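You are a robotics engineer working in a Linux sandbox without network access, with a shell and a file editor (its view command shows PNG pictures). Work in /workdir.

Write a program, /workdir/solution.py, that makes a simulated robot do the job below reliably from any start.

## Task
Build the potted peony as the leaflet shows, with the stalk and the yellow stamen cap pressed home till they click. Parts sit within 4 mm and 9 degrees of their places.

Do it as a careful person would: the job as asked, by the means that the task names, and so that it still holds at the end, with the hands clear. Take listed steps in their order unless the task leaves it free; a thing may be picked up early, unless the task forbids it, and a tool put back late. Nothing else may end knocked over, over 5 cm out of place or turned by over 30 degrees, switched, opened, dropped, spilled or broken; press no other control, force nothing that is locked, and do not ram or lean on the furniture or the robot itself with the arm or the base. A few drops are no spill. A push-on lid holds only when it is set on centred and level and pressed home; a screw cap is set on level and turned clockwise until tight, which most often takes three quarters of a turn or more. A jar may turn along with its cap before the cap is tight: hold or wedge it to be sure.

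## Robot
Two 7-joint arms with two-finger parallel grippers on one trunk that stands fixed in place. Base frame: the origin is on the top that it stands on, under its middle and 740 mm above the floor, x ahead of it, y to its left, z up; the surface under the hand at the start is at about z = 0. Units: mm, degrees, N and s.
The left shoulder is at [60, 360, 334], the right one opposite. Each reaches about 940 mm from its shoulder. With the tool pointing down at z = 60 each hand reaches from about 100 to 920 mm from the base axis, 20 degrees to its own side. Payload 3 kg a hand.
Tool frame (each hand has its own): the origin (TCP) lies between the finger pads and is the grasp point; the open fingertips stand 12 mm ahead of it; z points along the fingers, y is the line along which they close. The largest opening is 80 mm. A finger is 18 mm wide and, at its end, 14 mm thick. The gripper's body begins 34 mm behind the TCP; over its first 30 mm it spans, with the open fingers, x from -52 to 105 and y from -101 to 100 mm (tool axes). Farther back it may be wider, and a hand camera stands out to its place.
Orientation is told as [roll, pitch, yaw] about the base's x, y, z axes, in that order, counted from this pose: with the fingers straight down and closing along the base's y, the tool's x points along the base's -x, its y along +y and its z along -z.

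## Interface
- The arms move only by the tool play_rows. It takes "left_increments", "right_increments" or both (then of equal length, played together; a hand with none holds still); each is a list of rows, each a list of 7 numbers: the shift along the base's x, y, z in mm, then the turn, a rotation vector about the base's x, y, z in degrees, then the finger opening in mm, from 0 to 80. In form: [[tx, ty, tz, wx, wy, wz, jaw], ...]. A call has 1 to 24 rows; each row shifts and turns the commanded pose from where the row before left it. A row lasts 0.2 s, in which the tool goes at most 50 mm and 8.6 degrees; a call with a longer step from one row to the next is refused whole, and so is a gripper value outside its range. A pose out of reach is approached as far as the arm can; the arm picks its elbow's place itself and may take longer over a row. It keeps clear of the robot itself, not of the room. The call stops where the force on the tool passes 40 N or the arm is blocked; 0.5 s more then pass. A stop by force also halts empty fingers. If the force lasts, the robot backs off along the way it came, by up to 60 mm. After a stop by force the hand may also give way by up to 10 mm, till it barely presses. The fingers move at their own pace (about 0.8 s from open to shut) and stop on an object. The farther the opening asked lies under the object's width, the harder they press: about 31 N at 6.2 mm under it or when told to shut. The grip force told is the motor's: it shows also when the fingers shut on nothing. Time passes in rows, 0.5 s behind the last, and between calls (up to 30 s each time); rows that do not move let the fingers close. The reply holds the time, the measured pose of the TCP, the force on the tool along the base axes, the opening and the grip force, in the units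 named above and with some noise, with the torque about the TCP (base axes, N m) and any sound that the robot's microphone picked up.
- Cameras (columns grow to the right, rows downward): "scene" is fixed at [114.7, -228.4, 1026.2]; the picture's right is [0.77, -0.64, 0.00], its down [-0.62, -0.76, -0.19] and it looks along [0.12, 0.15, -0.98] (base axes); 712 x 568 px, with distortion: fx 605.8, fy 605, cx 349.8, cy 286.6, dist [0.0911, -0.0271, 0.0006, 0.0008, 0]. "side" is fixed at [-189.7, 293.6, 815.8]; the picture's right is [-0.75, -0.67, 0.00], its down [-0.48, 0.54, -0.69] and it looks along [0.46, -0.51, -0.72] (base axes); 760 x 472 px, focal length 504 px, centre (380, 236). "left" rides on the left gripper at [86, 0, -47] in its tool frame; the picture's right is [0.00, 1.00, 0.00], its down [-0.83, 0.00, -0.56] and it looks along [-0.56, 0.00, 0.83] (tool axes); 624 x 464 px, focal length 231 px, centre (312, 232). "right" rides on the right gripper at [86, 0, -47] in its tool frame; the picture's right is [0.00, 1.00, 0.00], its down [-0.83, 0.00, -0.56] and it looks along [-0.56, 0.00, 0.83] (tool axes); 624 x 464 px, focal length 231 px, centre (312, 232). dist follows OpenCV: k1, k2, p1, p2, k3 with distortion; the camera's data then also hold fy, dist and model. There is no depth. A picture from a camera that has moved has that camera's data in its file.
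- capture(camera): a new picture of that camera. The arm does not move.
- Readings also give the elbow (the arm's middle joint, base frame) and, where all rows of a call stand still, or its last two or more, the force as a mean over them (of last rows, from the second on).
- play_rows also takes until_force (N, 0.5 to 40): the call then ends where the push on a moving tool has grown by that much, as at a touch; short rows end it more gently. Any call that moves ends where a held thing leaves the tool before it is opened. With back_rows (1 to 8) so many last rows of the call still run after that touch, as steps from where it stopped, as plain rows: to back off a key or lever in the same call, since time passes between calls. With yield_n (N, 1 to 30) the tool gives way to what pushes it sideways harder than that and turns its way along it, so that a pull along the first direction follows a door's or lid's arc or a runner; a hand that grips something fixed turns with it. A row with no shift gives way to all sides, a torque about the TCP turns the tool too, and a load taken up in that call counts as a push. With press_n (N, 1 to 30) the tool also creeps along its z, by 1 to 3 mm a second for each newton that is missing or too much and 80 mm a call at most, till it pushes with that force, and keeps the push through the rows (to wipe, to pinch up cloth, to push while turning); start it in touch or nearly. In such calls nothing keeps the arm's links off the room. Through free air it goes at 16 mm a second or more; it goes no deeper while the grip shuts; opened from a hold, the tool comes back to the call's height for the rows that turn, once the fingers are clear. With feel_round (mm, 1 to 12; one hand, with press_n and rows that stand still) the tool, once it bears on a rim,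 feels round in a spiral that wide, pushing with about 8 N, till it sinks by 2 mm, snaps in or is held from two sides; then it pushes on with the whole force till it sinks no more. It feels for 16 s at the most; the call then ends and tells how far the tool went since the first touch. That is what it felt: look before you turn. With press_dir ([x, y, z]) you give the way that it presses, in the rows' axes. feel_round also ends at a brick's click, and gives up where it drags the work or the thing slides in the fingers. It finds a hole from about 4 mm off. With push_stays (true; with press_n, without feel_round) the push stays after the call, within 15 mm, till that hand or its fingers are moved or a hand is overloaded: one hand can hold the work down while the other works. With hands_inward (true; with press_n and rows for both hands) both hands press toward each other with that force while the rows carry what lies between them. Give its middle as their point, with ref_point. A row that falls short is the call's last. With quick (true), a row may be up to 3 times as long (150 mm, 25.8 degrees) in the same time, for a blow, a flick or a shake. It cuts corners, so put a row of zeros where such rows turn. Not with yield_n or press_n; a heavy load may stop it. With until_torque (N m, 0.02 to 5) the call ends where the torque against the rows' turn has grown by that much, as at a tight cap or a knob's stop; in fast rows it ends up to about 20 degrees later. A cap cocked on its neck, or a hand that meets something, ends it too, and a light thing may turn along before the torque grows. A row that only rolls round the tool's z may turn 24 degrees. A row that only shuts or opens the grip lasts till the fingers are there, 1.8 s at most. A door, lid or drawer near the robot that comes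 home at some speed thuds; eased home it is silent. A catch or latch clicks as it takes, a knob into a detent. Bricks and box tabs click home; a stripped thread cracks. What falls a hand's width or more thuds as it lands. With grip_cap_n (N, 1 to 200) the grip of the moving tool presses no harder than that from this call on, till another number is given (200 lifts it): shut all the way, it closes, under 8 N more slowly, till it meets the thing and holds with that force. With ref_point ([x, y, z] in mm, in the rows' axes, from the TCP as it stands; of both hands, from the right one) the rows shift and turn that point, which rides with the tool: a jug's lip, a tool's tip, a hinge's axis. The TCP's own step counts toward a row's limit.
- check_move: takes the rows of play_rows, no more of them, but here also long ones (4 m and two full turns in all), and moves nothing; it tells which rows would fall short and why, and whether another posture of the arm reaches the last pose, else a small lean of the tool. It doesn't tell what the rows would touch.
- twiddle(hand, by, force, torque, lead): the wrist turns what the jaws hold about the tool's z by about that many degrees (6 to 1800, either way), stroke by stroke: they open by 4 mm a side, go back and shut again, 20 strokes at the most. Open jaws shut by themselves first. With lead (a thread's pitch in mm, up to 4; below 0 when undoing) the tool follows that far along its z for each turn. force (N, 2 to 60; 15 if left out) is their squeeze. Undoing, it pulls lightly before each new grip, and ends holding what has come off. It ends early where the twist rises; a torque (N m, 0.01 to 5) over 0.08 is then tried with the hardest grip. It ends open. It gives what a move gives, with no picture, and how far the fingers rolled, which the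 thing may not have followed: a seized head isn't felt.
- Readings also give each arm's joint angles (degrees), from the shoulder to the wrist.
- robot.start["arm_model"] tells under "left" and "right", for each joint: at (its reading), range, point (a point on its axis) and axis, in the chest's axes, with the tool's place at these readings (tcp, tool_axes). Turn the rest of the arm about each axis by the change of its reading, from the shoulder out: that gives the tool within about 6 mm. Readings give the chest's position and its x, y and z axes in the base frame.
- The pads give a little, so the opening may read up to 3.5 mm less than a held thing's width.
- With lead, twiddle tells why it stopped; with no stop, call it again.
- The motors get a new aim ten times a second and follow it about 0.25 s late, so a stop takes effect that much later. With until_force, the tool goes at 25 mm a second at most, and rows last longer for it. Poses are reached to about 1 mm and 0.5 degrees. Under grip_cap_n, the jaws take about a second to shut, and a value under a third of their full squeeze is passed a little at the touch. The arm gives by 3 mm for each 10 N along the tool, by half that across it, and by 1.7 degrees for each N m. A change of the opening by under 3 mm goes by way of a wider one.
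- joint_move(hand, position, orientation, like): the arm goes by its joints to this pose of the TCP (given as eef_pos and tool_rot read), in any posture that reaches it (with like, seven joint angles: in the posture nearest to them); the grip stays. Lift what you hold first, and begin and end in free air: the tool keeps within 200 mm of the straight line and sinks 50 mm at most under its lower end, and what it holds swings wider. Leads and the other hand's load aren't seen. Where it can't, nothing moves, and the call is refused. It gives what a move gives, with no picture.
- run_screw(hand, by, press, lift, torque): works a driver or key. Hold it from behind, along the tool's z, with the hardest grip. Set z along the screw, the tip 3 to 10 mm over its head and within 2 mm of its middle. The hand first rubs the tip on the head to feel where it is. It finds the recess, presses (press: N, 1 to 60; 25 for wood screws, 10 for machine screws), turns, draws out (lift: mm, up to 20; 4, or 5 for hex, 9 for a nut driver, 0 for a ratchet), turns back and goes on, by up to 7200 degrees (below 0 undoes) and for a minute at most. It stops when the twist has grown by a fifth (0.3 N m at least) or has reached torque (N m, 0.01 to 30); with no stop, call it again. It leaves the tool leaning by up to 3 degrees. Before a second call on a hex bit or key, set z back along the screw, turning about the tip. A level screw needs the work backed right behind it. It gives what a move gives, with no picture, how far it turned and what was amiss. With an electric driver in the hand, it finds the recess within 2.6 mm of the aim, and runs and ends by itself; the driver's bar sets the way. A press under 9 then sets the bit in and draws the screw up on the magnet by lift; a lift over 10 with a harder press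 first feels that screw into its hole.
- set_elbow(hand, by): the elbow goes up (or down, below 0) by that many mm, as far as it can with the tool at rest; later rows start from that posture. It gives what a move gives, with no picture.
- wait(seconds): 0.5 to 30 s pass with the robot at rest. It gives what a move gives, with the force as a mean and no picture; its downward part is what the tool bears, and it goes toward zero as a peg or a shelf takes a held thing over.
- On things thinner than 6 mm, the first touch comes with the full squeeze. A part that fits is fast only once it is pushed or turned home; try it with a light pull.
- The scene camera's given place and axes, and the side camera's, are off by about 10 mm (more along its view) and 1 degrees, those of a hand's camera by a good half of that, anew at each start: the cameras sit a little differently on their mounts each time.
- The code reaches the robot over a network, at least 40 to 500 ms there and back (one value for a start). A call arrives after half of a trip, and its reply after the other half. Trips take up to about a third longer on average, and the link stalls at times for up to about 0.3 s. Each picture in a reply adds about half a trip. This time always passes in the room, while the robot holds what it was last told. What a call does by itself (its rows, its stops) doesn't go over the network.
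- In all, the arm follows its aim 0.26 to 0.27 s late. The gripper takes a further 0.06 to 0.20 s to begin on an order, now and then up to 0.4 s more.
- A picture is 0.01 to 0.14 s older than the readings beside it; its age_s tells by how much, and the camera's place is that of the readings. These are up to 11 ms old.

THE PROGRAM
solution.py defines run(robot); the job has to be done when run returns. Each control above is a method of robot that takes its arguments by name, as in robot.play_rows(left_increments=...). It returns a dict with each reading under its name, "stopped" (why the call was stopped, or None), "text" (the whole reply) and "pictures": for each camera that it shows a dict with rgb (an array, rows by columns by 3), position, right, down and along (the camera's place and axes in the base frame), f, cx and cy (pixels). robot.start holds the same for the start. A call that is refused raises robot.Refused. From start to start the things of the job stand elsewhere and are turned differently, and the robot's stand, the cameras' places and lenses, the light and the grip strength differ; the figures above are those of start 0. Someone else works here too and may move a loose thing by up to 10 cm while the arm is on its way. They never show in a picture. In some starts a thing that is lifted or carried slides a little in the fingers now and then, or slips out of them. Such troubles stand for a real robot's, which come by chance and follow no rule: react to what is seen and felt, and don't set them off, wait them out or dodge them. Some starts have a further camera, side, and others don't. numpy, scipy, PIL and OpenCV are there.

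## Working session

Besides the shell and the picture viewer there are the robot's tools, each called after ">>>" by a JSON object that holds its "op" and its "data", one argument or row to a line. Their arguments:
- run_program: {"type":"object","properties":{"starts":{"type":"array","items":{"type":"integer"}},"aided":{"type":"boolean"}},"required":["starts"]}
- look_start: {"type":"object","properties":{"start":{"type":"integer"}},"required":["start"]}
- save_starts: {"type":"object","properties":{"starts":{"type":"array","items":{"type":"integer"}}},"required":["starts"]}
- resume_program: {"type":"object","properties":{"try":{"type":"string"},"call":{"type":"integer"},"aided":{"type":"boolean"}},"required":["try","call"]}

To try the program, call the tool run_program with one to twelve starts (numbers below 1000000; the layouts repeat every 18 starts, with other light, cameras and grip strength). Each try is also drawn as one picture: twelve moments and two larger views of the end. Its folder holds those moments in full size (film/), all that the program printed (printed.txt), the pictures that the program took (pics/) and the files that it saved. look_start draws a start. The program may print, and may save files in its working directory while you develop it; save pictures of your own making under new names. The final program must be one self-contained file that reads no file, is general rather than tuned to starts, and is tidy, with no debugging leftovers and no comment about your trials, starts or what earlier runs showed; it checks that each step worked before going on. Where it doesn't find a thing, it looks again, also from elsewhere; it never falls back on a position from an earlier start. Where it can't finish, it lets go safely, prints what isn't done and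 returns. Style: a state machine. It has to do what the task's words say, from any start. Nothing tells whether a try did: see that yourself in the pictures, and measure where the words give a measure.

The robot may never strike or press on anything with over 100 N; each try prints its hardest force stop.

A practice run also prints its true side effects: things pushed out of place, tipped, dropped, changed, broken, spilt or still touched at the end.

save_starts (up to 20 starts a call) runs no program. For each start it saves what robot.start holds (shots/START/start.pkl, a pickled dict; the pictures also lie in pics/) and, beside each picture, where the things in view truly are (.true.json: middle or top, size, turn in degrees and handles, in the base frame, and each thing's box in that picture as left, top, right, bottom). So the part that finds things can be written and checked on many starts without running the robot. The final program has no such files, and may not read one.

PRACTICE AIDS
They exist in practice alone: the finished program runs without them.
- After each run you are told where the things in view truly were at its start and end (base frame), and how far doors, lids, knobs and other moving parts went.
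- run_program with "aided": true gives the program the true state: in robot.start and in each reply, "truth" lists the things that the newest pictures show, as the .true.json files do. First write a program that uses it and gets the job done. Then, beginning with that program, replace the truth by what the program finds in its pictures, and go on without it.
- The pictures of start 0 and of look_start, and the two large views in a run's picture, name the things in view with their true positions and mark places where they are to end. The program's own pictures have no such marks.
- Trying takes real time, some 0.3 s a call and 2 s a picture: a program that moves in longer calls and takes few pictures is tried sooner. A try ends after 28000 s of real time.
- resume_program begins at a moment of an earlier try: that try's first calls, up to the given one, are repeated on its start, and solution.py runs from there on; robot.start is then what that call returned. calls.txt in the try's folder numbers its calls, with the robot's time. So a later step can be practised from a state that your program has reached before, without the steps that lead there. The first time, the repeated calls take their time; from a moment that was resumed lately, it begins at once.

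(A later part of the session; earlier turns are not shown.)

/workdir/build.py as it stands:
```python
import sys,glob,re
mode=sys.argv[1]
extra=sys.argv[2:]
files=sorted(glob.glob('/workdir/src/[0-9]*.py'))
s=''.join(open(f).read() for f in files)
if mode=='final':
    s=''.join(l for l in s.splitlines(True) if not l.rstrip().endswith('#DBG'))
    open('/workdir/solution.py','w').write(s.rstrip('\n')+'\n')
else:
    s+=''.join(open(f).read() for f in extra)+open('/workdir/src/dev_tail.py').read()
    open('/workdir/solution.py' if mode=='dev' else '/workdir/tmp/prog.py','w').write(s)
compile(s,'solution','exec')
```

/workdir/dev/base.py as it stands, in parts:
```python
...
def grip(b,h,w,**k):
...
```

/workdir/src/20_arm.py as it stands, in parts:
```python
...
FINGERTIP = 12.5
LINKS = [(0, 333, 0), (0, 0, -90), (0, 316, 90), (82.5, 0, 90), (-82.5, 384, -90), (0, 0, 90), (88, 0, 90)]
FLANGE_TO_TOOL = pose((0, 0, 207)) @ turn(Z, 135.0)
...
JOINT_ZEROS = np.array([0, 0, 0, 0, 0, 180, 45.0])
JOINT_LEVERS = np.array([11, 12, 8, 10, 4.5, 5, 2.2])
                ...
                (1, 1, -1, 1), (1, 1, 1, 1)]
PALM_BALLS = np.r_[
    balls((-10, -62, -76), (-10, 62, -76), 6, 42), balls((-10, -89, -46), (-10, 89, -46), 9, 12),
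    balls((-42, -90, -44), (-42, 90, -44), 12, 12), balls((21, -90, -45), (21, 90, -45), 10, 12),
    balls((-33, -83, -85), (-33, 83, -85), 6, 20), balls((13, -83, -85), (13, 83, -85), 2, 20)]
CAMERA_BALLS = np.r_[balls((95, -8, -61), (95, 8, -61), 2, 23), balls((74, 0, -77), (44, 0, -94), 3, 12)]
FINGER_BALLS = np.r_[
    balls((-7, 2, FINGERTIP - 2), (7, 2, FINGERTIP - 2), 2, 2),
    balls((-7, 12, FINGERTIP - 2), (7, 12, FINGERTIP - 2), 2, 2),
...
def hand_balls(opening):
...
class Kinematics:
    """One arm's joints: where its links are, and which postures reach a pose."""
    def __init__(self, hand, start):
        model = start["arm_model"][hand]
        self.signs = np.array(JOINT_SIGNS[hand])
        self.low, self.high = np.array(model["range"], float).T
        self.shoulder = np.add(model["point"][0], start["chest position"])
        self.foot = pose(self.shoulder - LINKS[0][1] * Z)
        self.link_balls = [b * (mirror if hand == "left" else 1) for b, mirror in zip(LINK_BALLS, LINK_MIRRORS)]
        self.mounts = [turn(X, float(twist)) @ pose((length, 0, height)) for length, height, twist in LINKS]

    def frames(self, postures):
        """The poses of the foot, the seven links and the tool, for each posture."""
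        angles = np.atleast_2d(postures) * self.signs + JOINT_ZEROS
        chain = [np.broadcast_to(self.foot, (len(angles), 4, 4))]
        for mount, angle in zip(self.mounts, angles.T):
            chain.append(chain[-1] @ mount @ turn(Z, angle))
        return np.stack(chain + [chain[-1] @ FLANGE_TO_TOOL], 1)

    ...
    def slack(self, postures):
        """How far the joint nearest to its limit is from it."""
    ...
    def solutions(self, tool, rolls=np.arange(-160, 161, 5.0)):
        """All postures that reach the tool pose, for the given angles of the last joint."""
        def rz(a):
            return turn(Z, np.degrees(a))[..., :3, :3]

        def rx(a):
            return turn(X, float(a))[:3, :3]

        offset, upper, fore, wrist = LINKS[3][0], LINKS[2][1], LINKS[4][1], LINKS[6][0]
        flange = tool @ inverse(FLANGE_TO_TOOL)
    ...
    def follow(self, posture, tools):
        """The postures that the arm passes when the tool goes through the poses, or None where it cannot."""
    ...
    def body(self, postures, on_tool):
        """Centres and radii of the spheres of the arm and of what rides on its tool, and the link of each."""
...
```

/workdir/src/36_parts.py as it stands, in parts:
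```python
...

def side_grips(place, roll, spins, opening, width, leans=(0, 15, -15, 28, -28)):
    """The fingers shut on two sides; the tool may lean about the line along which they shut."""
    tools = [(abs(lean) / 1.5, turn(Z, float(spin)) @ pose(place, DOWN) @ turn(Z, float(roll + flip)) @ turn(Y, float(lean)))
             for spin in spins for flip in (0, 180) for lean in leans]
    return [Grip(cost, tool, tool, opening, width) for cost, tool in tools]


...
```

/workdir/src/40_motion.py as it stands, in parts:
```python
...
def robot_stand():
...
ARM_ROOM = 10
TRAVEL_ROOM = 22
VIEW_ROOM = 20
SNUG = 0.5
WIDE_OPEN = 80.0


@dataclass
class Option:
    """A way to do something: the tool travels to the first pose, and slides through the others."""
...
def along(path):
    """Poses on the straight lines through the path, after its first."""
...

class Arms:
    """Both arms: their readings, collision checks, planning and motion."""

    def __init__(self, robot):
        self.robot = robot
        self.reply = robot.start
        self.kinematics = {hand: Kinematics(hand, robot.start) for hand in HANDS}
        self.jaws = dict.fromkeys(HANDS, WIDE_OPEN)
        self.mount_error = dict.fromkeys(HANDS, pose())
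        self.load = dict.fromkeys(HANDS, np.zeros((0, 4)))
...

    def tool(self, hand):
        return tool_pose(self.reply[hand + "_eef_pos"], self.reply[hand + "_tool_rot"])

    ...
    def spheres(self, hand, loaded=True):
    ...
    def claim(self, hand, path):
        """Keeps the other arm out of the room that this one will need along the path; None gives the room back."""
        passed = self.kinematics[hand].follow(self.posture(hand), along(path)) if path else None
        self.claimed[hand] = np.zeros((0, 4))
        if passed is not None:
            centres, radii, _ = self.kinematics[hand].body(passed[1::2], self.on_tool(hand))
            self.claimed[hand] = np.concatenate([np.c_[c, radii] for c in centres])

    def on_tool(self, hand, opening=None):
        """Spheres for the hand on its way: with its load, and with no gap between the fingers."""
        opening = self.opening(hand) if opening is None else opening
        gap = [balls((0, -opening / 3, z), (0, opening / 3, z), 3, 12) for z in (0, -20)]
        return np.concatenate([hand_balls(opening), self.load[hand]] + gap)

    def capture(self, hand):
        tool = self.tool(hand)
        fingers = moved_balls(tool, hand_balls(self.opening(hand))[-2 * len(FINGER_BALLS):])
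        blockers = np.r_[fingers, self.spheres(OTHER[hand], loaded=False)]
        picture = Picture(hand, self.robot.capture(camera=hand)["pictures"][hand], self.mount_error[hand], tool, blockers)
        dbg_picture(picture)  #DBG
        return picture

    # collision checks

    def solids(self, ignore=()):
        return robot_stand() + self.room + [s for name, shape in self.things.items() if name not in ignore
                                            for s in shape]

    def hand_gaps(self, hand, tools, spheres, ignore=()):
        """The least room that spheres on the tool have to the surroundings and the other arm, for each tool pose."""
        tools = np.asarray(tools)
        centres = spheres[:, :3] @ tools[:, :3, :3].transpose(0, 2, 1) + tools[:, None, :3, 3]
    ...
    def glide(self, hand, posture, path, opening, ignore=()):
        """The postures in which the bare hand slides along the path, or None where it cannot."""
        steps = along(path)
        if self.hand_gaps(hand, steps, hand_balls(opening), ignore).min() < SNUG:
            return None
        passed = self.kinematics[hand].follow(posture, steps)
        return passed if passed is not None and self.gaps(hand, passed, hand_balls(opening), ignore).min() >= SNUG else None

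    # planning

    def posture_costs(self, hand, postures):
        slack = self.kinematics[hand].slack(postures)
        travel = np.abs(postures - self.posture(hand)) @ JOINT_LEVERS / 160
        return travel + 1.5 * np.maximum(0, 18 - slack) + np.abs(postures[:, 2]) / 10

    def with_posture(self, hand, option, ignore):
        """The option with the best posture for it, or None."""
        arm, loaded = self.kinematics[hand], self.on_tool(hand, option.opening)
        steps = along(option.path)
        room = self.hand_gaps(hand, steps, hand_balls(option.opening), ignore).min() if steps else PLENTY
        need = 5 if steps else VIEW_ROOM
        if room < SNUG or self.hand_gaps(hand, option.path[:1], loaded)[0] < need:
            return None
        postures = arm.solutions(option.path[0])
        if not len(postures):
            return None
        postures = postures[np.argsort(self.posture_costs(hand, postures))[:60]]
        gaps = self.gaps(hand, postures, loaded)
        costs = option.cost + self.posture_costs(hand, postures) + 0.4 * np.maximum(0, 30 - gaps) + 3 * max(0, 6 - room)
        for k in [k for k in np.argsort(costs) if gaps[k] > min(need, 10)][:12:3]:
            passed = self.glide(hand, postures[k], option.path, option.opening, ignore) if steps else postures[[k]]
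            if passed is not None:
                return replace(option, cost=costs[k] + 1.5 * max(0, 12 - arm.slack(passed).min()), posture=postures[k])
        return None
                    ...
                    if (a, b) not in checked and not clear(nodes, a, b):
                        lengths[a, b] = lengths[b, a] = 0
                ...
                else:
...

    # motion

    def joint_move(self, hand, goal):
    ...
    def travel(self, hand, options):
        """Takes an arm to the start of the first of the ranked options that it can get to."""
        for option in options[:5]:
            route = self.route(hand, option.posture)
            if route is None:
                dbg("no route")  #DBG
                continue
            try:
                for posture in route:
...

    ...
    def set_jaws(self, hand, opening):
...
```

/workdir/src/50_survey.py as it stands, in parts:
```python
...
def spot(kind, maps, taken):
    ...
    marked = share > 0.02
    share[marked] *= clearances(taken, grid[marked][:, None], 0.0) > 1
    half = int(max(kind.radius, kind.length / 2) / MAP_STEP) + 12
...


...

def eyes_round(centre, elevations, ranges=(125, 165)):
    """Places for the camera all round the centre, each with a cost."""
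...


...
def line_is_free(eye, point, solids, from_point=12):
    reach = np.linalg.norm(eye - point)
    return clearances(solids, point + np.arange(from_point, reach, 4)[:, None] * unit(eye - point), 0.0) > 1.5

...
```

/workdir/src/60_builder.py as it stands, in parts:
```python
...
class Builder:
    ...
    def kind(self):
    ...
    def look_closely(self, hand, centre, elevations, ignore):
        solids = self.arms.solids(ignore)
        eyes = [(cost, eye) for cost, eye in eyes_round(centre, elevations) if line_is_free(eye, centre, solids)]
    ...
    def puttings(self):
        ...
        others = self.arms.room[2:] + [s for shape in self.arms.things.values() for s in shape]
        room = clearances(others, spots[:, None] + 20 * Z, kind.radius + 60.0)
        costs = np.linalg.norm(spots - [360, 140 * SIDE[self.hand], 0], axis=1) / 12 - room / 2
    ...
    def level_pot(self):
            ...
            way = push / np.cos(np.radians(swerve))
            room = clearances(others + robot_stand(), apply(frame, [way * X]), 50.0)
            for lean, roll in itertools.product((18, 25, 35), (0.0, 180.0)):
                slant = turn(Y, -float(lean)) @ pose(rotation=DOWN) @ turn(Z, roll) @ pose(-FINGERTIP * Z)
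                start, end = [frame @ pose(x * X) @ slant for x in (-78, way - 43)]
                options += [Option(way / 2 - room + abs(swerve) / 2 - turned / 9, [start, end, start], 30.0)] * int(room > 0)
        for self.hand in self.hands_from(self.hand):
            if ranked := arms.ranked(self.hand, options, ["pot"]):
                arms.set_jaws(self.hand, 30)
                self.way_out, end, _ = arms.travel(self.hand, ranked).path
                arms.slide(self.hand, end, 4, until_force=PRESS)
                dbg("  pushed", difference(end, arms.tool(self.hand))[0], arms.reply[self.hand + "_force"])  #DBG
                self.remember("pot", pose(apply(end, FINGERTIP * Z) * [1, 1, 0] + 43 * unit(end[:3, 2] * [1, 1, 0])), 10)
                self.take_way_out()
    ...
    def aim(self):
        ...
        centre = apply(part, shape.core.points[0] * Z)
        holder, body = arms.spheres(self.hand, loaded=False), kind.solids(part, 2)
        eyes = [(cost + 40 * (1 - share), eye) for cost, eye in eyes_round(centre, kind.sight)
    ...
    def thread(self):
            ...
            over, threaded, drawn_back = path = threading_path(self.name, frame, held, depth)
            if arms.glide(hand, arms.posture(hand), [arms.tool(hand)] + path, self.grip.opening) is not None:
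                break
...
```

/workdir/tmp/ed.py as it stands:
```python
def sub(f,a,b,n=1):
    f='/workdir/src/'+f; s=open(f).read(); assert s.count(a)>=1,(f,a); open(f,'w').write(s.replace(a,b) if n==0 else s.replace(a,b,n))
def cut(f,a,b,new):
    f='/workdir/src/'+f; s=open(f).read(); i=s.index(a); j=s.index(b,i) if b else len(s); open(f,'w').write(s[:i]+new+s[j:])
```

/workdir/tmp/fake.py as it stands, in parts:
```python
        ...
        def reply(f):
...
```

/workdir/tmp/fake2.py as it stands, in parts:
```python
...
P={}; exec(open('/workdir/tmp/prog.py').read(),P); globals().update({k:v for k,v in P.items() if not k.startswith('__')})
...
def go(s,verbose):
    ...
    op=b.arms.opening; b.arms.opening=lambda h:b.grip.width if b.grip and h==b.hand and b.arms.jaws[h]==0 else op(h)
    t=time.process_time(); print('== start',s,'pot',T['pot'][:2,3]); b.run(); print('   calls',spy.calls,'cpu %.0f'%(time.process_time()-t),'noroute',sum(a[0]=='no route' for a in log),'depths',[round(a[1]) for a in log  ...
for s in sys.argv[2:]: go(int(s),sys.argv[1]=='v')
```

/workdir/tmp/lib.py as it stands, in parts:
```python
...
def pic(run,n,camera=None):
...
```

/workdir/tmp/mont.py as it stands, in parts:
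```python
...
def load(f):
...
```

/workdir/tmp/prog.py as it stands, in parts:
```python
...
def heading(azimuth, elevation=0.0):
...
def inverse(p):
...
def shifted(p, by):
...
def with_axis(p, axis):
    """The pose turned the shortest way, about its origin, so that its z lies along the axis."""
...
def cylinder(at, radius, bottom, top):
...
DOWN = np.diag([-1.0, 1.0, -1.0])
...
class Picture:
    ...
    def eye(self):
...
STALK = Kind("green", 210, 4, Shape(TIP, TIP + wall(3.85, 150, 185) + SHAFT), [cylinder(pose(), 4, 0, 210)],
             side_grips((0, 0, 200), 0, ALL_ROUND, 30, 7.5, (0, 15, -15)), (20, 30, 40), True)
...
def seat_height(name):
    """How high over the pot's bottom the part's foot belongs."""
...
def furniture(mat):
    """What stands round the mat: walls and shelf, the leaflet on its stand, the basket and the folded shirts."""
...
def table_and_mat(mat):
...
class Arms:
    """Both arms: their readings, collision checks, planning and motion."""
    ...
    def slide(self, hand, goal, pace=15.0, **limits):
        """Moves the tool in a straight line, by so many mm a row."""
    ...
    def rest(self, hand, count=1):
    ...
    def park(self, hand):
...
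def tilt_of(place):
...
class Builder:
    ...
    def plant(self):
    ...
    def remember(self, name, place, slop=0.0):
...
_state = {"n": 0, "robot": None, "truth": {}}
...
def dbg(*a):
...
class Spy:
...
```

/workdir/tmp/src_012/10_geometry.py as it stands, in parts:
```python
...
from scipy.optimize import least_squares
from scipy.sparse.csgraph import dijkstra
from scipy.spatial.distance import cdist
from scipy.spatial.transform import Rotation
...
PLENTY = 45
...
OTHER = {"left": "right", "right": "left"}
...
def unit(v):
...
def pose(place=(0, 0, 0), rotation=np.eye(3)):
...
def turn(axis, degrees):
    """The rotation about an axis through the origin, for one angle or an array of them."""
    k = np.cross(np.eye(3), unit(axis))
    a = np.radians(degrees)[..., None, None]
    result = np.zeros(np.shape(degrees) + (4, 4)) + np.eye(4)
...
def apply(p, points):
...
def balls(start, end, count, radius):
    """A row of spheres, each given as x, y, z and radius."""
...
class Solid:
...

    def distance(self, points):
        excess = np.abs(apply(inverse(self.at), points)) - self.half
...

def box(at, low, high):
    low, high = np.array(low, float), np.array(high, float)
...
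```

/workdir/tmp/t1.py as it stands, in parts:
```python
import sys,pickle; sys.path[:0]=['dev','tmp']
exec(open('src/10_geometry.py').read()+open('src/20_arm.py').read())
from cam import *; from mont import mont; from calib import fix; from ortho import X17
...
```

```bash
cd /workdir; python3 - <<'E'
exec(open('/workdir/tmp/ed.py').read())
f='10_geometry.py'
sub(f,'''    k = np.cross(np.eye(3), unit(axis))
''','''    x, y, z = unit(axis)
    k = np.array([[0, -z, y], [z, 0, -x], [-y, x, 0]])
''')
cut(f,'''    def distance(self, points):''','def box(','''
class Solids:
    """A number of solids, laid out for measuring against all of them at once."""

    def __init__(self, solids):
        self.at = np.reshape([s.at for s in solids], (-1, 4, 4))
        self.half, self.radius = np.reshape([s.half for s in solids], (-1, 3)), np.array([s.radius for s in solids])
        span = np.einsum("sij,sj->si", np.abs(self.at[:, :3, :3]), self.half + self.radius[:, None] * (X + Y)) + PLENTY
        self.low, self.high = self.at[:, :3, 3] - span, self.at[:, :3, 3] + span

    def clearances(self, centres, radii):
        """The least room, up to PLENTY, between the solids and each row of spheres."""
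        points, sizes = centres.reshape(-1, 3), np.broadcast_to(radii, centres.shape[:-1]).ravel()
        near = np.ones((len(self.at), len(points)), bool)
        for axis, low, high in zip(points.T, self.low.T, self.high.T):
            near &= (axis + sizes > low[:, None]) & (axis - sizes < high[:, None])
        s, p = np.nonzero(near)
        x, y, z = (np.abs(np.einsum("nij,ni->nj", self.at[s, :3, :3], points[p] - self.at[s, :3, 3])) - self.half[s]).T
        flat = np.hypot(np.maximum(x, 0), np.maximum(y, 0)) + np.minimum(np.maximum(x, y), 0) - self.radius[s]
        apart = np.hypot(np.maximum(flat, 0), np.maximum(z, 0)) + np.minimum(np.maximum(flat, z), 0)
        room = np.full(len(points), float(PLENTY))
        np.minimum.at(room, p, apart - sizes[p])
        return room.reshape(centres.shape[:-1]).min(-1)


def sphere_clearances(spheres, centres, radii):
    """The least room, up to PLENTY, between these spheres and each row of others."""
    points, sizes = centres.reshape(-1, 3), np.broadcast_to(radii, centres.shape[:-1]).reshape(-1, 1)
    low, high = spheres[:, :3] - spheres[:, 3:] - PLENTY, spheres[:, :3] + spheres[:, 3:] + PLENTY
    met = ((high > (points - sizes).min(0)) & (low < (points + sizes).max(0))).all(1)
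    room = np.full(len(points), float(PLENTY))
    if met.any():
        near = ((points + sizes > low[met].min(0)) & (points - sizes < high[met].max(0))).all(1)
        room[near] = (cdist(points[near], spheres[met, :3]) - spheres[met, 3]).min(1) - sizes[near, 0]
    return np.minimum(room.reshape(centres.shape[:-1]).min(-1), PLENTY)


''')
f='20_arm.py'
cut(f,'''        angles = np.atleast_2d(postures)''','    def tool(self','''        turns = self.mounts @ turn(Z, np.atleast_2d(postures) * self.signs + JOINT_ZEROS)
        chain = [np.broadcast_to(self.foot, (len(turns), 4, 4))]
        for joint in range(7):
            chain.append(chain[-1] @ turns[:, joint])
        return np.stack(chain + [chain[-1] @ FLANGE_TO_TOOL], 1)

''')
sub(f,"self.mounts = [turn(X, float(twist)) @ pose((length, 0, height)) for length, height, twist in LINKS]","self.mounts = np.array([turn(X, float(twist)) @ pose((length, 0, height)) for length, height, twist in LINKS])")
sub(f,'''        def rz(a):
            return turn(Z, np.degrees(a))[..., :3, :3]

        def rx(a):
            return turn(X, float(a))[:3, :3]

''','''        def rz(a):
            return turn(Z, np.degrees(a))[..., :3, :3]

        quarter = np.array([X, -Z, Y])
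''')
sub(f,'rx(-90)','quarter.T',0); sub(f,'rx(90)','quarter',0)
f='40_motion.py'
cut(f,'class Arms:','class Arms:','''class Planner:
    """Collision checks and plans for one arm, while all else stays where it is."""

    def __init__(self, arms, hand):
        self.arms, self.hand, self.arm, self.now = arms, hand, arms.kinematics[hand], arms.posture(hand)
        self.solids = Solids(arms.solids())
        self.other_arm = np.r_[arms.spheres(OTHER[hand]), arms.claimed[OTHER[hand]]] + [0, 0, 0, 6]

    def hand_gaps(self, tools, spheres, solids):
        """The least room that spheres on the tool have to the solids and the other arm, for each tool pose."""
        tools = np.asarray(tools)
        centres = spheres[:, :3] @ tools[:, :3, :3].transpose(0, 2, 1) + tools[:, None, :3, 3]
        return np.minimum(solids.clearances(centres, spheres[:, 3]),
                          sphere_clearances(self.other_arm, centres, spheres[:, 3]))

    def gaps(self, postures, on_tool, solids):
        """The least room that the arm has to the solids, the other arm and itself, for each posture."""
        centres, radii, links = self.arm.body(postures, on_tool)
        moving = links >= 2
        room = [solids.clearances(centres[:, moving], radii[moving] + ARM_ROOM * (links[moving] < 7)),
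                sphere_clearances(self.other_arm, centres[:, moving], radii[moving])]
        squares = (centres ** 2).sum(-1)
        for near, far, allowance in (links <= 2, links >= 5, 0), (links == 5, links == 8, 28):
            products = centres[:, near] @ centres[:, far].transpose(0, 2, 1)
            apart = np.sqrt(np.abs(squares[:, near, None] + squares[:, None, far] - 2 * products))
            room.append((apart - radii[near, None] - radii[far]).min((1, 2)) + allowance)
        return np.min(room, 0)

    def glide(self, posture, path, opening, solids):
        """The postures in which the bare hand slides along the path, or None where it cannot."""
        steps, bare = along(path), hand_balls(opening)
        if self.hand_gaps(steps, bare, solids).min() < SNUG:
            return None
        passed = self.arm.follow(posture, steps)
        return passed if passed is not None and self.gaps(passed, bare, solids).min() >= SNUG else None

    def posture_costs(self, postures):
        travel = np.abs(postures - self.now) @ JOINT_LEVERS / 160
        return travel + 1.5 * np.maximum(0, 18 - self.arm.slack(postures)) + np.abs(postures[:, 2]) / 10

    def with_posture(self, option, solids):
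        """The option with the best posture for it, or None."""
        loaded, steps = self.arms.on_tool(self.hand, option.opening), along(option.path)
        room = self.hand_gaps(steps, hand_balls(option.opening), solids).min() if steps else PLENTY
        if room < SNUG or self.hand_gaps(option.path[:1], loaded, self.solids)[0] < (5 if steps else VIEW_ROOM):
            return None
        postures = self.arm.solutions(option.path[0])
        if not len(postures):
            return None
        postures = postures[np.argsort(self.posture_costs(postures))[:60]]
        gaps = self.gaps(postures, loaded, self.solids)
        costs = option.cost + self.posture_costs(postures) + 0.5 * np.maximum(0, 32 - gaps) + 3 * max(0, 6 - room)
        for k in [k for k in np.argsort(costs) if gaps[k] > (4 if steps else 12)][:12:3]:
            passed = self.glide(postures[k], option.path, option.opening, solids) if steps else postures[[k]]
            if passed is not None:
                cramped = max(0, 12 - self.arm.slack(passed).min())
                return replace(option, cost=costs[k] + 1.5 * cramped, posture=postures[k])
        return None

    def feasible(self, options, solids):
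        """The options that the arm can carry out, each with its posture, the likely ones first."""
        starts, now = np.reshape([o.path[0] for o in options], (-1, 4, 4)), self.arms.tool(self.hand)
        turns = np.degrees(np.arccos(np.clip(((starts[:, :3, :3] * now[:3, :3]).sum((1, 2)) - 1) / 2, -1, 1)))
        order = np.argsort(np.array([o.cost for o in options]) + turns / 18)
        for first in range(0, len(order), 40):
            batch = order[first:first + 40]
            for k in batch[self.hand_gaps(starts[batch], np.r_[PALM_BALLS, CAMERA_BALLS, WRIST_BALLS], self.solids) > 5]:
                yield from filter(None, [self.with_posture(options[k], solids)])

    def way_into_the_open(self, posture, on_tool):
        """Postures, each a small step on from the one before, that have more and more room."""
        way, room = [posture], self.gaps(posture, on_tool, self.solids)[0]
        for _ in range(10):
            steps = self.arms.random.normal(size=(60, 7)) * (8 + max(room, 0) / 2) / JOINT_LEVERS
            tried = np.clip(way[-1] + steps, self.arm.low + 4, self.arm.high - 4)
            gaps = self.gaps(tried, on_tool, self.solids)
            if gaps.max() > room:
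                way, room = way + [tried[gaps.argmax()]], gaps.max()
            if room > PLENTY - 3:
                break
        return way

    def route(self, goal):
        """Postures that lead to the goal with straight joint moves: two trees grow from the ends till they meet."""
        on_tool, ends, random = self.arms.on_tool(self.hand), np.array([self.now, goal]), self.arms.random
        end_gaps = self.gaps(ends, on_tool, self.solids) - 2

        def farthest(start, target):
            """How far the straight way from the start to the target is free, as a share of it."""
            shares = np.linspace(0, 1, int(np.abs(target - start) @ JOINT_LEVERS / 24) + 2)
            for first in range(1, len(shares), 24):
                passed = start + shares[first:first + 24, None] * (target - start)
                need = (end_gaps + 0.03 * np.abs(passed[:, None] - ends) @ JOINT_LEVERS).min(1)
                tight = self.gaps(passed, on_tool, self.solids) < np.minimum(need, TRAVEL_ROOM)
                if tight.any():
                    return shares[first + tight.argmax() - 1]
            return 1

        def grow(tree, target):
            """Adds a branch toward the target to the tree, a list of ways from its root; tells whether it got there."""
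            way = min(tree, key=lambda w: np.square((w[-1] - target) * JOINT_LEVERS).sum())
            share = farthest(way[-1], target)
            if share > 0:
                tree.append(way + [way[-1] + (share if share == 1 else 0.8 * share) * (target - way[-1])])
            return share == 1

        if farthest(*ends) == 1:
            return [goal]
        trees = [[[end]] for end in ends]
        for tree, end in zip(trees, ends):
            for posture in self.way_into_the_open(end, on_tool)[1:]:
                grow(tree, posture)
        for count in range(160):
            tree, other = trees[count % 2], trees[1 - count % 2]
            if grow(other, tree[-1][-1]):
                way, route = trees[0][-1] + trees[1][-1][::-1], [self.now]
                while len(way) > 1:
                    way = way[next(k for k in range(len(way) - 1, 0, -1) if k == 1 or farthest(way[0], way[k]) == 1):]
                    route.append(way[0])
                return route[1:]
            about = other[random.integers(len(other))][-1] * 0.7 + 0.3 * random.choice([*ends, OPEN_POSTURE])
            spread = random.uniform(8, 35) * np.array([1, 1, 1, 1, 1.5, 1.2, 1.5])
            tried = np.clip(about + random.normal(size=(12, 7)) * spread, self.arm.low + 6, self.arm.high - 6)
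            grow(other, tried[self.gaps(tried, on_tool, self.solids).argmax()])
        return None


''')
sub(f,'WIDE_OPEN = 80.0\n','WIDE_OPEN = 80.0\nOPEN_POSTURE = np.array([0, -30, 0, 120, 0, 80, 0.0])\n')
sub(f,'"""Both arms: their readings, collision checks, planning and motion."""','"""Both arms: their readings, what stands round them, and their motion."""')
cut(f,'    # collision checks\n','    # motion\n','''    # planning

    def solids(self, ignore=()):
        return robot_stand() + self.room + [s for name, shape in self.things.items() if name not in ignore for s in shape]

    def can_slide(self, hand, path, opening):
        return Planner(self, hand).glide(self.posture(hand), path, opening, Solids(self.solids())) is not None

    def ranked(self, hand, options, ignore=(), enough=10):
        """Some options that the arm can carry out, each with its posture, the best first.

        The things to ignore count at the first pose only, and so does the load.
        """
        options = [replace(o, cost=o.cost + self.whim * self.random.random()) for o in options]
        found = Planner(self, hand).feasible(options, Solids(self.solids(ignore)))
        return sorted(itertools.islice(found, enough), key=lambda o: o.cost)

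''')
sub(f,'''        for option in options[:5]:
            route = self.route(hand, option.posture)
            if route is None:
                dbg("no route")  #DBG
                continue
''','''        cut_off = []
        for option in options:
            if len(cut_off) >= 4 or any(np.abs(option.posture - p) @ JOINT_LEVERS < 400 for p in cut_off):
                continue
            route = Planner(self, hand).route(option.posture)
            if route is None:
                dbg("no route")  #DBG
                cut_off.append(option.posture)
                continue
''')
cut(f,'''        if passed is not None:
            centres, radii, _ = self.kinematics[hand].body(passed[1::2]''','    def on_tool','''        if passed is not None:
            centres, radii, _ = self.kinematics[hand].body(passed[1::2], self.on_tool(hand))
            self.claimed[hand] = np.concatenate([np.c_[c, radii] for c in centres])

''')
sub('20_arm.py','FINGER_BALLS = np.r_[','WRIST_BALLS = balls((0, 0, -130), (0, 0, -205), 2, 50)\nFINGER_BALLS = np.r_[')
sub('10_geometry.py','from scipy.sparse.csgraph import dijkstra\n','')
f='50_survey.py'
sub(f,'clearances(taken, grid[marked][:, None], 0.0)','Solids(taken).clearances(grid[marked][:, None], 0.0)')
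sub(f,'clearances(solids, point +','solids.clearances(point +')
sub(f,'ranges=(125, 165)','ranges=(125, 165, 205)')
f='60_builder.py'
sub(f,'solids = self.arms.solids(ignore)','solids = Solids(self.arms.solids(ignore))')
sub(f,'clearances(others, spots','Solids(others).clearances(spots')
sub(f,'clearances(others + robot_stand(), apply','Solids(others + robot_stand()).clearances(apply')
sub(f,'kind.solids(part, 2)','Solids(kind.solids(part, 2))')
sub(f,'arms.glide(hand, arms.posture(hand), [arms.tool(hand)] + path, self.grip.opening) is not None','arms.can_slide(hand, [arms.tool(hand)] + path, self.grip.opening)')
sub(f,'''            for lean, roll in itertools.product((18, 25, 35), (0.0, 180.0)):''','''            for lean, roll in itertools.product((18, 25, 35), (0.0, 90.0, 180.0, 270.0)):
                opening, reach = (0.0, 51) if roll % 180 else (30.0, 43)''')
sub(f,'(-78, way - 43)]','(-35 - reach, way - reach)]')
sub(f,'''options += [Option(way / 2 - room + abs(swerve) / 2 - turned / 9, [start, end, start], 30.0)] * int(room > 0)''','''cost = way / 3 - room / 2 + abs(swerve) / 3 - turned / 4 + reach
                options += [Option(cost, [start, end, start], opening, apply(frame, way * X))] * int(room > 0)''')
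sub(f,'''                arms.set_jaws(self.hand, 30)
                self.way_out, end, _ = arms.travel(self.hand, ranked).path
''','''                arms.set_jaws(self.hand, max(option.opening for option in ranked))
                option = arms.travel(self.hand, ranked)
                arms.set_jaws(self.hand, option.opening)
                self.way_out, end, _ = option.path
''')
sub(f,'''pose(apply(end, FINGERTIP * Z) * [1, 1, 0] + 43 * unit(end[:3, 2] * [1, 1, 0])), 10)''','''pose(option.detail - 26 * Z), 10)''')
sub('36_parts.py','leans=(0, 15, -15, 28, -28)','leans=(0, 15, -15, 28, -28, 40, -40, 52, -52)')
E
python3 build.py lib; export OMP_NUM_THREADS=1; (timeout 500 python3 -u tmp/fake2.py v 0 > tmp/f1.txt 2>&1 &  timeout 500 python3 -u -m cProfile -o tmp/prof tmp/fake2.py v 10 > tmp/f2.txt 2>&1; wait); for f in tmp/f1.txt tmp/f2.txt; do grep -B2 "^[a-zA-Z ]" $f | grep -v "^--" | cut -c1-150 | tail -30; done; python3 -c "
import pstats; pstats.Stats('/workdir/tmp/prof').sort_stats('tottime').print_stats(8)" | cut -c1-130 | tail -10
```

```text
[416 c502] pick ['medium petal ring'] right cpu 65
medium petal ring: neither hand can get at it
[418 c504] find ['medium petal ring'] right cpu 65
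[424 c512] pick ['medium petal ring'] left cpu 66
medium petal ring: neither hand can get at it
[427 c515] find ['medium petal ring'] left cpu 66
[432 c522] pick ['medium petal ring'] left cpu 67
medium petal ring: neither hand can get at it
[435 c525] find ['medium petal ring'] left cpu 67
[440 c532] pick ['medium petal ring'] left cpu 68
medium petal ring: neither hand can get at it
[442 c534] find ['medium petal ring'] left cpu 68
[449 c543] pick ['medium petal ring'] right cpu 69
medium petal ring: neither hand can get at it
[451 c545] find ['medium petal ring'] right cpu 69
[457 c553] pick ['medium petal ring'] right cpu 70
medium petal ring: neither hand can get at it
[460 c556] find ['medium petal ring'] right cpu 70
[467 c565] pick ['medium petal ring'] right cpu 71
medium petal ring: neither hand can get at it
[469 c567] find ['medium petal ring'] right cpu 71
[474 c574] pick ['medium petal ring'] left cpu 72
medium petal ring: neither hand can get at it
[477 c577] find ['medium petal ring'] left cpu 72
[483 c585] pick ['medium petal ring'] left cpu 73
medium petal ring: neither hand can get at it
[484 c586] recover ['medium petal ring'] left cpu 73
[484 c586] finish ['medium petal ring'] left cpu 73
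Not done: medium petal ring, small petal ring, stamen cap
   calls 586 cpu 73 noroute 0 depths [] lean []
[48 c68]   pushed [-0.  0. -0.] [0, 0, 0]
[50 c70] find ['pot'] left cpu 3
   now at pot [177.67  15.55   4.  ] [0. 0. 1.]
[235 c290] no route
[235 c290]   options 1 right
upper sleeve: no free way for the arm
[235 c290] no route
[235 c290]   options 1 right
upper sleeve: no free way for the arm
[235 c290] no route
[235 c290]   options 1 right
upper sleeve: no free way for the arm
[235 c290] no route
[235 c290]   options 1 right
upper sleeve: no free way for the arm
[378 c459] carry ['small petal ring'] right cpu 56
[381 c462] aim ['small petal ring'] right cpu 56
   low vis small petal ring aim [1.0, 0.25]
[447 c539] next_part ['stamen cap'] left cpu 72
[447 c539] finish [] left cpu 72
The peony is built.
   calls 540 cpu 71 noroute 0 depths [] lean []
     6783    7.713    0.001   35.364    0.005 <string>:840(gaps)
    15825    7.575    0.000   12.583    0.001 <string>:128(clearances)
     3489    6.176    0.002    6.465    0.002 <string>:359(free_ranges)
   367505    6.169    0.000    6.169    0.000 {method 'reduce' of 'numpy.ufunc' objects}
     6648    5.253    0.001    5.253    0.001 {built-in method scipy.spatial._distance_pybind.cdist_euclidean}
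    11831    5.199    0.000   15.315    0.001 <string>:143(sphere_clearances)
    55132    3.775    0.000    6.297    0.000 <string>:58(turn)
     4347    2.630    0.001    7.675    0.002 <string>:242(solutions)
```

```bash
cd /workdir; python3 - <<'E'
exec(open('/workdir/tmp/ed.py').read())
f='40_motion.py'
sub(f,'for near, far, allowance in (links <= 2, links >= 5, 0), (links == 5, links == 8, 28):','for near, far, least in (links <= 2, links >= 5, 8), (links == 5, links == 8, -13):')
sub(f,'room.append((apart - radii[near, None] - radii[far]).min((1, 2)) + allowance)','room.append(3 * ((apart - radii[near, None] - radii[far]).min((1, 2)) - least))')
s=open('/workdir/tmp/fake2.py').read()
s=s.replace("    t=time.process_time(); print('== start'","""    rec=b.recover
    def recover():
        if b.setbacks>=5 and not b.grip and not b.released:
            print('   SKIP',b.name,T[b.name][:3,3].round(),'from pot',(T[b.name][:2,3]-b.plant[:2,3]).round(),'tilt',tilt_of(T[b.name]).round(),'mat',mat[:2,3]); b.remember(b.name,b.plant@pose(seat_height(b.name)*Z)); return b.next_part
        return rec()
    b.recover=recover
    def pr(*a):
        if a!=getattr(pr,'last',0): print('   ',*a,[x[0] for x in log if x[0] in dir(b)][-1:])
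        pr.last=a
    if not verbose: P['print']=pr
    t=time.process_time(); print('== start'""")
open('/workdir/tmp/fake2.py','w').write(s)
E
python3 build.py lib; export OMP_NUM_THREADS=1; (timeout 570 python3 -u tmp/fake2.py q 0 1 2 3 4 5 6 7 8 > tmp/f1.txt 2>&1 &  timeout 570 python3 -u tmp/fake2.py q 9 10 11 12 13 14 15 16 17 > tmp/f2.txt 2>&1; wait); cat tmp/f1.txt tmp/f2.txt | grep -v "is built" | cut -c1-170
```

```text
== start 0 pot [ 264. -161.]
fake: rows fell short
fake: rows fell short
fake: rows fell short
    large leaf spray: the left hand fell short ['thread']
fake: rows fell short
fake: rows fell short
fake: rows fell short
fake: rows fell short
fake: rows fell short
fake: rows fell short
fake: rows fell short
fake: rows fell short
fake: rows fell short
fake: rows fell short
fake: rows fell short
fake: rows fell short
   now at large leaf spray [381. 147.   8.] [0. 0. 1.]
   low vis lower sleeve aim [0.49, 0.19]
    medium petal ring: neither hand can get at it ['pick']
   SKIP medium petal ring [112. -34.   0.] from pot [-152.  127.] tilt 0.0 mat [315. -50.]
   now at stamen cap [363. 133.  16.] [0. 1. 0.]
   now at stamen cap [353. 143.  16.] [1. 0. 0.]
   now at stamen cap [354.34 148.    16.  ] [ 0.87 -0.5   0.  ]
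   now at stamen cap [354.34 148.    16.  ] [ 0.87 -0.5   0.  ]
   now at stamen cap [354.34 148.    16.  ] [ 0.87 -0.5   0.  ]
== start 9 pot [345.   0.]
    upper sleeve: neither hand can get at it ['pick']
   SKIP upper sleeve [429. -21.   8.] from pot [ 84. -21.] tilt 0.0 mat [365.   0.]
    small petal ring: no free way for the arm ['carry']
   now at stamen cap [ 358.   -158.34   16.  ] [-0.5  -0.87  0.  ]
   now at stamen cap [ 358.   -158.34   16.  ] [-0.5  -0.87  0.  ]
   now at stamen cap [ 358.   -158.34   16.  ] [-0.5  -0.87  0.  ]
   now at stamen cap [ 358.   -158.34   16.  ] [-0.5  -0.87  0.  ]
```

```bash
cd /workdir; python3 - <<'E'
src=open('/workdir/tmp/prog.py').read()
src+='''

def run(robot):
    _state["robot"] = robot = Spy(robot, save=False)
    arms = Arms(robot); hand = "left"
    mat = pose((365, 0, 0)); full = table_and_mat(mat)
    arms.room = full[2:] + furniture(mat); arms.things["ground"] = full[:2]
    for t in _state["truth"].values():
        if "shirt" in t["name"] or t["name"] in ("leaflet", "peony board"): continue
        r = {"large leaf spray": 90, "small leaf spray": 66, "weighted pot": 50, "large petal ring": 55, "medium petal ring": 45, "small petal ring": 30, "calyx": 28}.get(t["name"], 10)
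        arms.things[t["name"] + str(t["centre"])] = [cylinder(pose((*t["centre"][:2], 0)), r, 0, t["foot_top_z"][1])]
    arms.park("right"); arms.set_jaws(hand, 0)
    H = hand_balls(0)
    for s, phi in [(0, 0), (58, 180), (45, 180), (55, 160), (55, 200), (55, 135), (55, 225), (35, 135), (50, 110), (40, 90), (40, 270), (50, 70), (45, 290), (35, 0), (68, 150)]:
        n = heading(phi, 90 - s)
        R = with_axis(pose(), n).T
        R = pose(rotation=DOWN) @ R
        assert np.allclose(R[:3, :3] @ n, -Z)
        k = np.argmax(H[:, :3] @ n + H[:, 3]); model = H[k, :3] @ n + H[k, 3]
        options = []
        for x, y, az in itertools.product(range(270, 470, 30), range(-100, 240, 30), range(0, 360, 30)):
            T = turn(Z, float(az)) @ R
            T = shifted(T, np.array([x, y, 8 + H[k, 3]]) - apply(T, H[k, :3]))
            options.append(Option(abs(y - 100) / 10, [shifted(T, 45 * Z), shifted(T, -22 * Z)], 0.0))
        found = []
        pl = Planner(arms, hand); loose = Solids(arms.solids(["ground"]))
        ok = pl.hand_gaps([o.path[1] for o in options], H, loose) > 6
        ranked = arms.ranked(hand, [o for o, g in zip(options, ok) if g], ["ground"], 5)
        ranked = [o for o in ranked if (lambda c, r, l: (c[0, l < 8, 2] - r[l < 8])[l[l < 8] > 1].min())(*arms.kinematics[hand].body(o.posture, H)) > 85]
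        if not ranked: print(s, phi, "none"); continue
        o = arms.travel(hand, ranked)
        arms.slide(hand, shifted(o.path[0], -30 * Z))
        st = arms.slide(hand, o.path[1], 1.5, until_force=2.5); arms.rest(hand, 3)
        T = arms.tool(hand); F = np.array(arms.reply[hand + "_force"]); M = np.array(arms.reply[hand + "_ft_torque"])
        box = max(np.array(c) @ n for c in itertools.product((-52, 33), (-101, 101), (-34, -100)))
        print(s, phi, "support %.1f model %.1f box %.1f" % (T[2, 3] - 8, model, box), F, bool(st))
        arms.slide(hand, o.path[0])
'''
open('/workdir/solution.py','w').write(src)
E
```

```text
(no output)
```

>>> {"op": "run_program", "data": {
  "starts": [17],
  "aided": true
}}

```text
start 17: the program ran to its end; ended at 187 s after 86 calls; force stops 0; side effects: none; picture: runs/015_start17/film.png
truly, at the start (base frame, mm): weighted pot middle [345.0, 0.0, 41.0], turned -90.0 degrees; large leaf spray middle [431.0, 180.0, 18.0], turned -90.0 degrees; stem sleeve middle [261.0, 289.0, 13.0], turned 170.0 degrees; small leaf spray middle [462.0, 43.0, 18.0], turned -19.0 degrees; stem sleeve middle [386.0, -241.0, 21.0], turned 6.0 degrees; calyx middle [248.0, 78.0, 15.0], turned -113.0 degrees; large petal ring middle [435.0, -140.0, 24.0], turned -90.0 degrees; medium petal ring middle [298.0, -185.0, 24.0], turned -170.0 degrees; small petal ring middle [155.0, 8.0, 14.0], turned -29.0 degrees; flower stalk middle [482.0, -251.0, 113.0], turned -90.0 degrees; stamen cap middle [440.0, -233.0, 18.0], turned -87.0 degrees; leaflet middle [625.0, 0.0, 133.0], turned -90.0 degrees; teal t-shirt middle [493.0, -472.0, 26.0]; shirt basket middle [495.0, -480.0, 30.0], turned -90.0 degrees;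 folded teal t-shirt middle [450.0, 415.0, 31.0], turned -89.0 degrees; peony board middle [365.0, 0.0, 18.0], turned -90.0 degrees
truly, at the end (base frame, mm): weighted pot middle [345.0, 0.0, 41.0], turned -90.0 degrees; large leaf spray middle [431.0, 180.0, 18.0], turned -90.0 degrees; stem sleeve middle [261.0, 289.0, 13.0], turned 170.0 degrees; small leaf spray middle [462.0, 43.0, 18.0], turned -19.0 degrees; stem sleeve middle [386.0, -241.0, 21.0], turned 6.0 degrees; calyx middle [248.0, 78.0, 15.0], turned -113.0 degrees; large petal ring middle [435.0, -140.0, 24.0], turned -90.0 degrees; medium petal ring middle [298.0, -185.0, 24.0], turned -170.0 degrees; small petal ring middle [155.0, 8.0, 14.0], turned -29.0 degrees; flower stalk middle [482.0, -251.0, 113.0], turned -90.0 degrees; stamen cap middle [440.0, -233.0, 18.0], turned -87.0 degrees; folded teal t-shirt middle [450.0, 415.0, 31.0], turned -89.0 degrees; peony board middle [365.0, 0.0, 18.0], turned -90.0 degrees; folded teal t-shirt middle [460.0, 419.0, 10.0], turned -91.0 degrees; teal t-shirt middle [493.0, -472.0, 26.0]; shirt basket middle [495.0, -480.0, 30.0], turned -90.0 degrees
[5.9 c3] joints off left [ 17.13   6.72  18.7  133.1   74.58  23.63 -40.05] [ 5.77 -0.22 -5.9  -0.1   0.62  0.57 -0.05]
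[8.3 c4] joints off left [  18.87   18.44   32.7   147.71  148.76  -19.24 -100.  ] [-3.57  0.36  4.5   0.99 -4.56 -0.26  5.3 ]
0 0 support 12.3 model 12.5 box -34.0 [-0.1 -0.1  0.7] True
58 180 support 20.4 model 24.3 box 26.1 [0.2 0.4 1.2] True
45 180 support 15.0 model 14.4 box 12.7 [-0.1 -0.8  0. ] True
55 160 support 21.6 model 44.3 box 48.8 [ 0.3 -0.3  0.1] False
55 200 support 20.6 model 44.3 box 48.8 [-0.3  1.1 -0.6] False
55 135 support 41.8 model 63.2 box 69.1 [ 0.3 -1.   0.7] True
55 225 support 42.3 model 63.2 box 69.1 [-0.1  0.5  0.6] True
[90.3 c45] joints off left [112.48   1.39 -63.15 163.42   4.51  51.   -45.  ] [-11.18  -0.29  11.05  -0.12  -0.51   0.2    0.3 ]
35 135 support 13.8 model 29.5 box 34.2 [ 0.4 -1.1  0. ] True
50 110 support 48.4 model 59.5 box 64.5 [ 0.4 -1.2  0.4] True
40 90 support 34.0 model 36.1 box 38.9 [ 0.4 -0.3  0.2] True
40 270 support 32.5 model 36.1 box 38.9 [-0.3 -0.1  1.6] True
50 70 support 48.7 model 53.4 box 59.5 [0.1 0.2 0.1] True
45 290 support 39.5 model 45.1 box 51.1 [-1.1 -0.3  0.4] True
35 0 support 15.3 model 27.5 box -8.9 [-0.4  0.   0.3] True
68 150 support 47.9 model 71.0 box 75.8 [-0.6 -0.2 -0.2] False
```

```bash
cd /workdir; cat > solution.py <<'E'
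def run(robot):
    print(robot.start["time"], robot.start.get("right_joint angles"), robot.start.get("left_joint angles"))
E
```

```text
(no output)
```

>>> {"op": "resume_program", "data": {
  "try": "012_start4",
  "call": 153
}}

```text
start 4: the program ran to its end; ended at 263 s after 0 calls; force stops 0; side effects: none; picture: runs/016_start4/film.png
truly, at the start (base frame, mm): weighted pot middle [314.0, 43.0, 41.0], turned -54.0 degrees; large leaf spray middle [381.0, 230.0, 18.0], turned -90.0 degrees; stem sleeve middle [109.0, -12.0, 13.0], turned -145.0 degrees; small leaf spray middle [60.0, 201.0, 10.0], turned -119.0 degrees; stem sleeve middle [261.0, 196.0, 21.0], turned -99.0 degrees; calyx middle [188.0, 138.0, 15.0], turned -24.0 degrees; large petal ring middle [345.0, -155.0, 24.0], turned -174.0 degrees; medium petal ring middle [207.0, -163.0, 24.0], turned -35.0 degrees; small petal ring middle [176.0, 21.0, 22.0], turned 127.0 degrees; flower stalk middle [432.0, -201.0, 113.0], turned -90.0 degrees; stamen cap middle [346.0, -73.0, 18.0], turned -45.0 degrees; leaflet middle [575.0, 50.0, 133.0], turned -90.0 degrees; folded teal t-shirt middle [400.0, 465.0, 31.0], turned -89.0 degrees; folded teal t-shirt middle [410.0, 470.0, 10.0], turned -91.0 degrees; teal t-shirt middle [443.0, -422.0, 26.0]; shirt basket middle [445.0, -430.0, 30.0], turned -90.0 degrees
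truly, at the end (base frame, mm): weighted pot middle [314.0, 43.0, 41.0], turned -54.0 degrees; large leaf spray middle [313.0, 28.0, 110.0], turned -92.0 degrees; stem sleeve middle [109.0, -12.0, 13.0], turned -145.0 degrees; small leaf spray middle [60.0, 201.0, 10.0], turned -119.0 degrees; stem sleeve middle [261.0, 196.0, 21.0], turned -99.0 degrees; calyx middle [188.0, 138.0, 15.0], turned -24.0 degrees; large petal ring middle [345.0, -155.0, 24.0], turned -174.0 degrees; medium petal ring middle [207.0, -163.0, 24.0], turned -35.0 degrees; small petal ring middle [176.0, 21.0, 22.0], turned 127.0 degrees; flower stalk middle [314.0, 43.0, 149.0], turned -59.0 degrees; stamen cap middle [346.0, -73.0, 18.0], turned -45.0 degrees; peony board middle [315.0, 50.0, 18.0], turned -90.0 degrees; leaflet middle [575.0, 50.0, 133.0], turned -90.0 degrees; teal t-shirt middle [443.0, -422.0, 26.0]; folded teal t-shirt middle [400.0, 465.0, 31.0], turned -89.0 degrees; shirt basket middle [445.0, -430.0, 30.0], turned -90.0 degrees
263.4 [19.2, 7.2, 15.5, 135.7, 18.3, 71.7, -34.4] [1.1, -48.2, -2.4, 150.1, -1.7, 78.0, 0.1]
```

```bash
cd /workdir; python3 - <<'E'
exec(open('/workdir/tmp/ed.py').read())
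f='20_arm.py'
cut(f,'PALM_BALLS = np.r_[','WRIST_BALLS','''PALM_BALLS = np.r_[
    balls((0, -70, -67), (0, 70, -67), 7, 33), balls((0, -72, -96), (0, 72, -96), 5, 35),
    balls((11, -89, -45), (11, 89, -45), 9, 12), balls((-11, -89, -45), (-11, 89, -45), 9, 12),
    balls((0, -88, -62), (0, -88, -110), 3, 19), balls((0, 88, -62), (0, 88, -110), 3, 19),
    balls((-41, -11, -54), (-41, -11, -76), 2, 14), balls((-41, 11, -54), (-41, 11, -76), 2, 14)]
CAMERA_BALLS = np.r_[balls((95, -8, -61), (95, 8, -61), 2, 23), balls((74, 0, -77), (44, 0, -94), 3, 12)]
''')
sub('40_motion.py','(links == 5, links == 8, -13)','(links == 5, links == 8, -12)')
E
cat > tmp/t22.py <<'E'
exec(open('/workdir/tmp/lib.py').read())
run='/workdir/runs/012_start4'
st=pickle.load(open('/workdir/shots/4/start.pkl','rb')); K=Kinematics('right',st)
P=pose((314.1,42.7,7.9)); S=Solids(STALK.solids(P@pose(36*Z)))
q0=np.array([19.2, 7.2, 15.5, 135.7, 18.3, 71.7, -34.4]); p=pic(run,34)
qs=K.solutions(p.tool); o=np.argsort(np.abs(qs-q0)@JOINT_LEVERS)
for q1 in qs[o[[0,4,10]]]:
    Q=np.linspace(q0,q1,25); c,r,l=K.body(Q,hand_balls(80))
    print(q1.round(),S.clearances(c,r).round()); print(np.array([apply(inverse(t),apply(P,246*Z)) for t in K.frames(Q)[12::3,-1]]).round().tolist())
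print(K.tool(q0)[:3,3])
E
python3 tmp/t22.py
```

```text
[  25.   24.   27.  110.    5.   85. -185.] [45. 45. 45. 45. 45. 45. 45. 45. 45. 45. 40. 35. 30. 26. 22. 16.  9.  4.  0. -4. -1.  3.  6.  9. 12.]
[[-93.0, -11.0, -53.0], [-76.0, -28.0, -50.0], [-60.0, -36.0, -46.0], [-48.0, -39.0, -42.0], [-40.0, -41.0, -37.0]]
[  61.   22.  -12.  110.   17.   87. -195.] [45. 45. 45. 45. 45. 45. 45. 45. 45. 45. 44. 39. 35. 31. 27. 19. 12.  7.  3. -1. -2.  2.  6.  9. 12.]
[[-97.0, -12.0, -47.0], [-80.0, -30.0, -45.0], [-63.0, -39.0, -43.0], [-49.0, -42.0, -41.0], [-40.0, -41.0, -37.0]]
[ -14.   59.   77.  108.  -30.   93. -155.] [ 45.  45.  45.  45.  45.  45.  45.  41.  32.  23.  15.   9.   1. -10. -17. -20. -20. -21. -19. -15. -11.  -6.  -3.   5.  12.]
[[-83.0, 22.0, -131.0], [-73.0, 7.0, -122.0], [-63.0, -7.0, -103.0], [-53.0, -22.0, -74.0], [-40.0, -41.0, -37.0]]
[340.81 -95.4  169.05]
```

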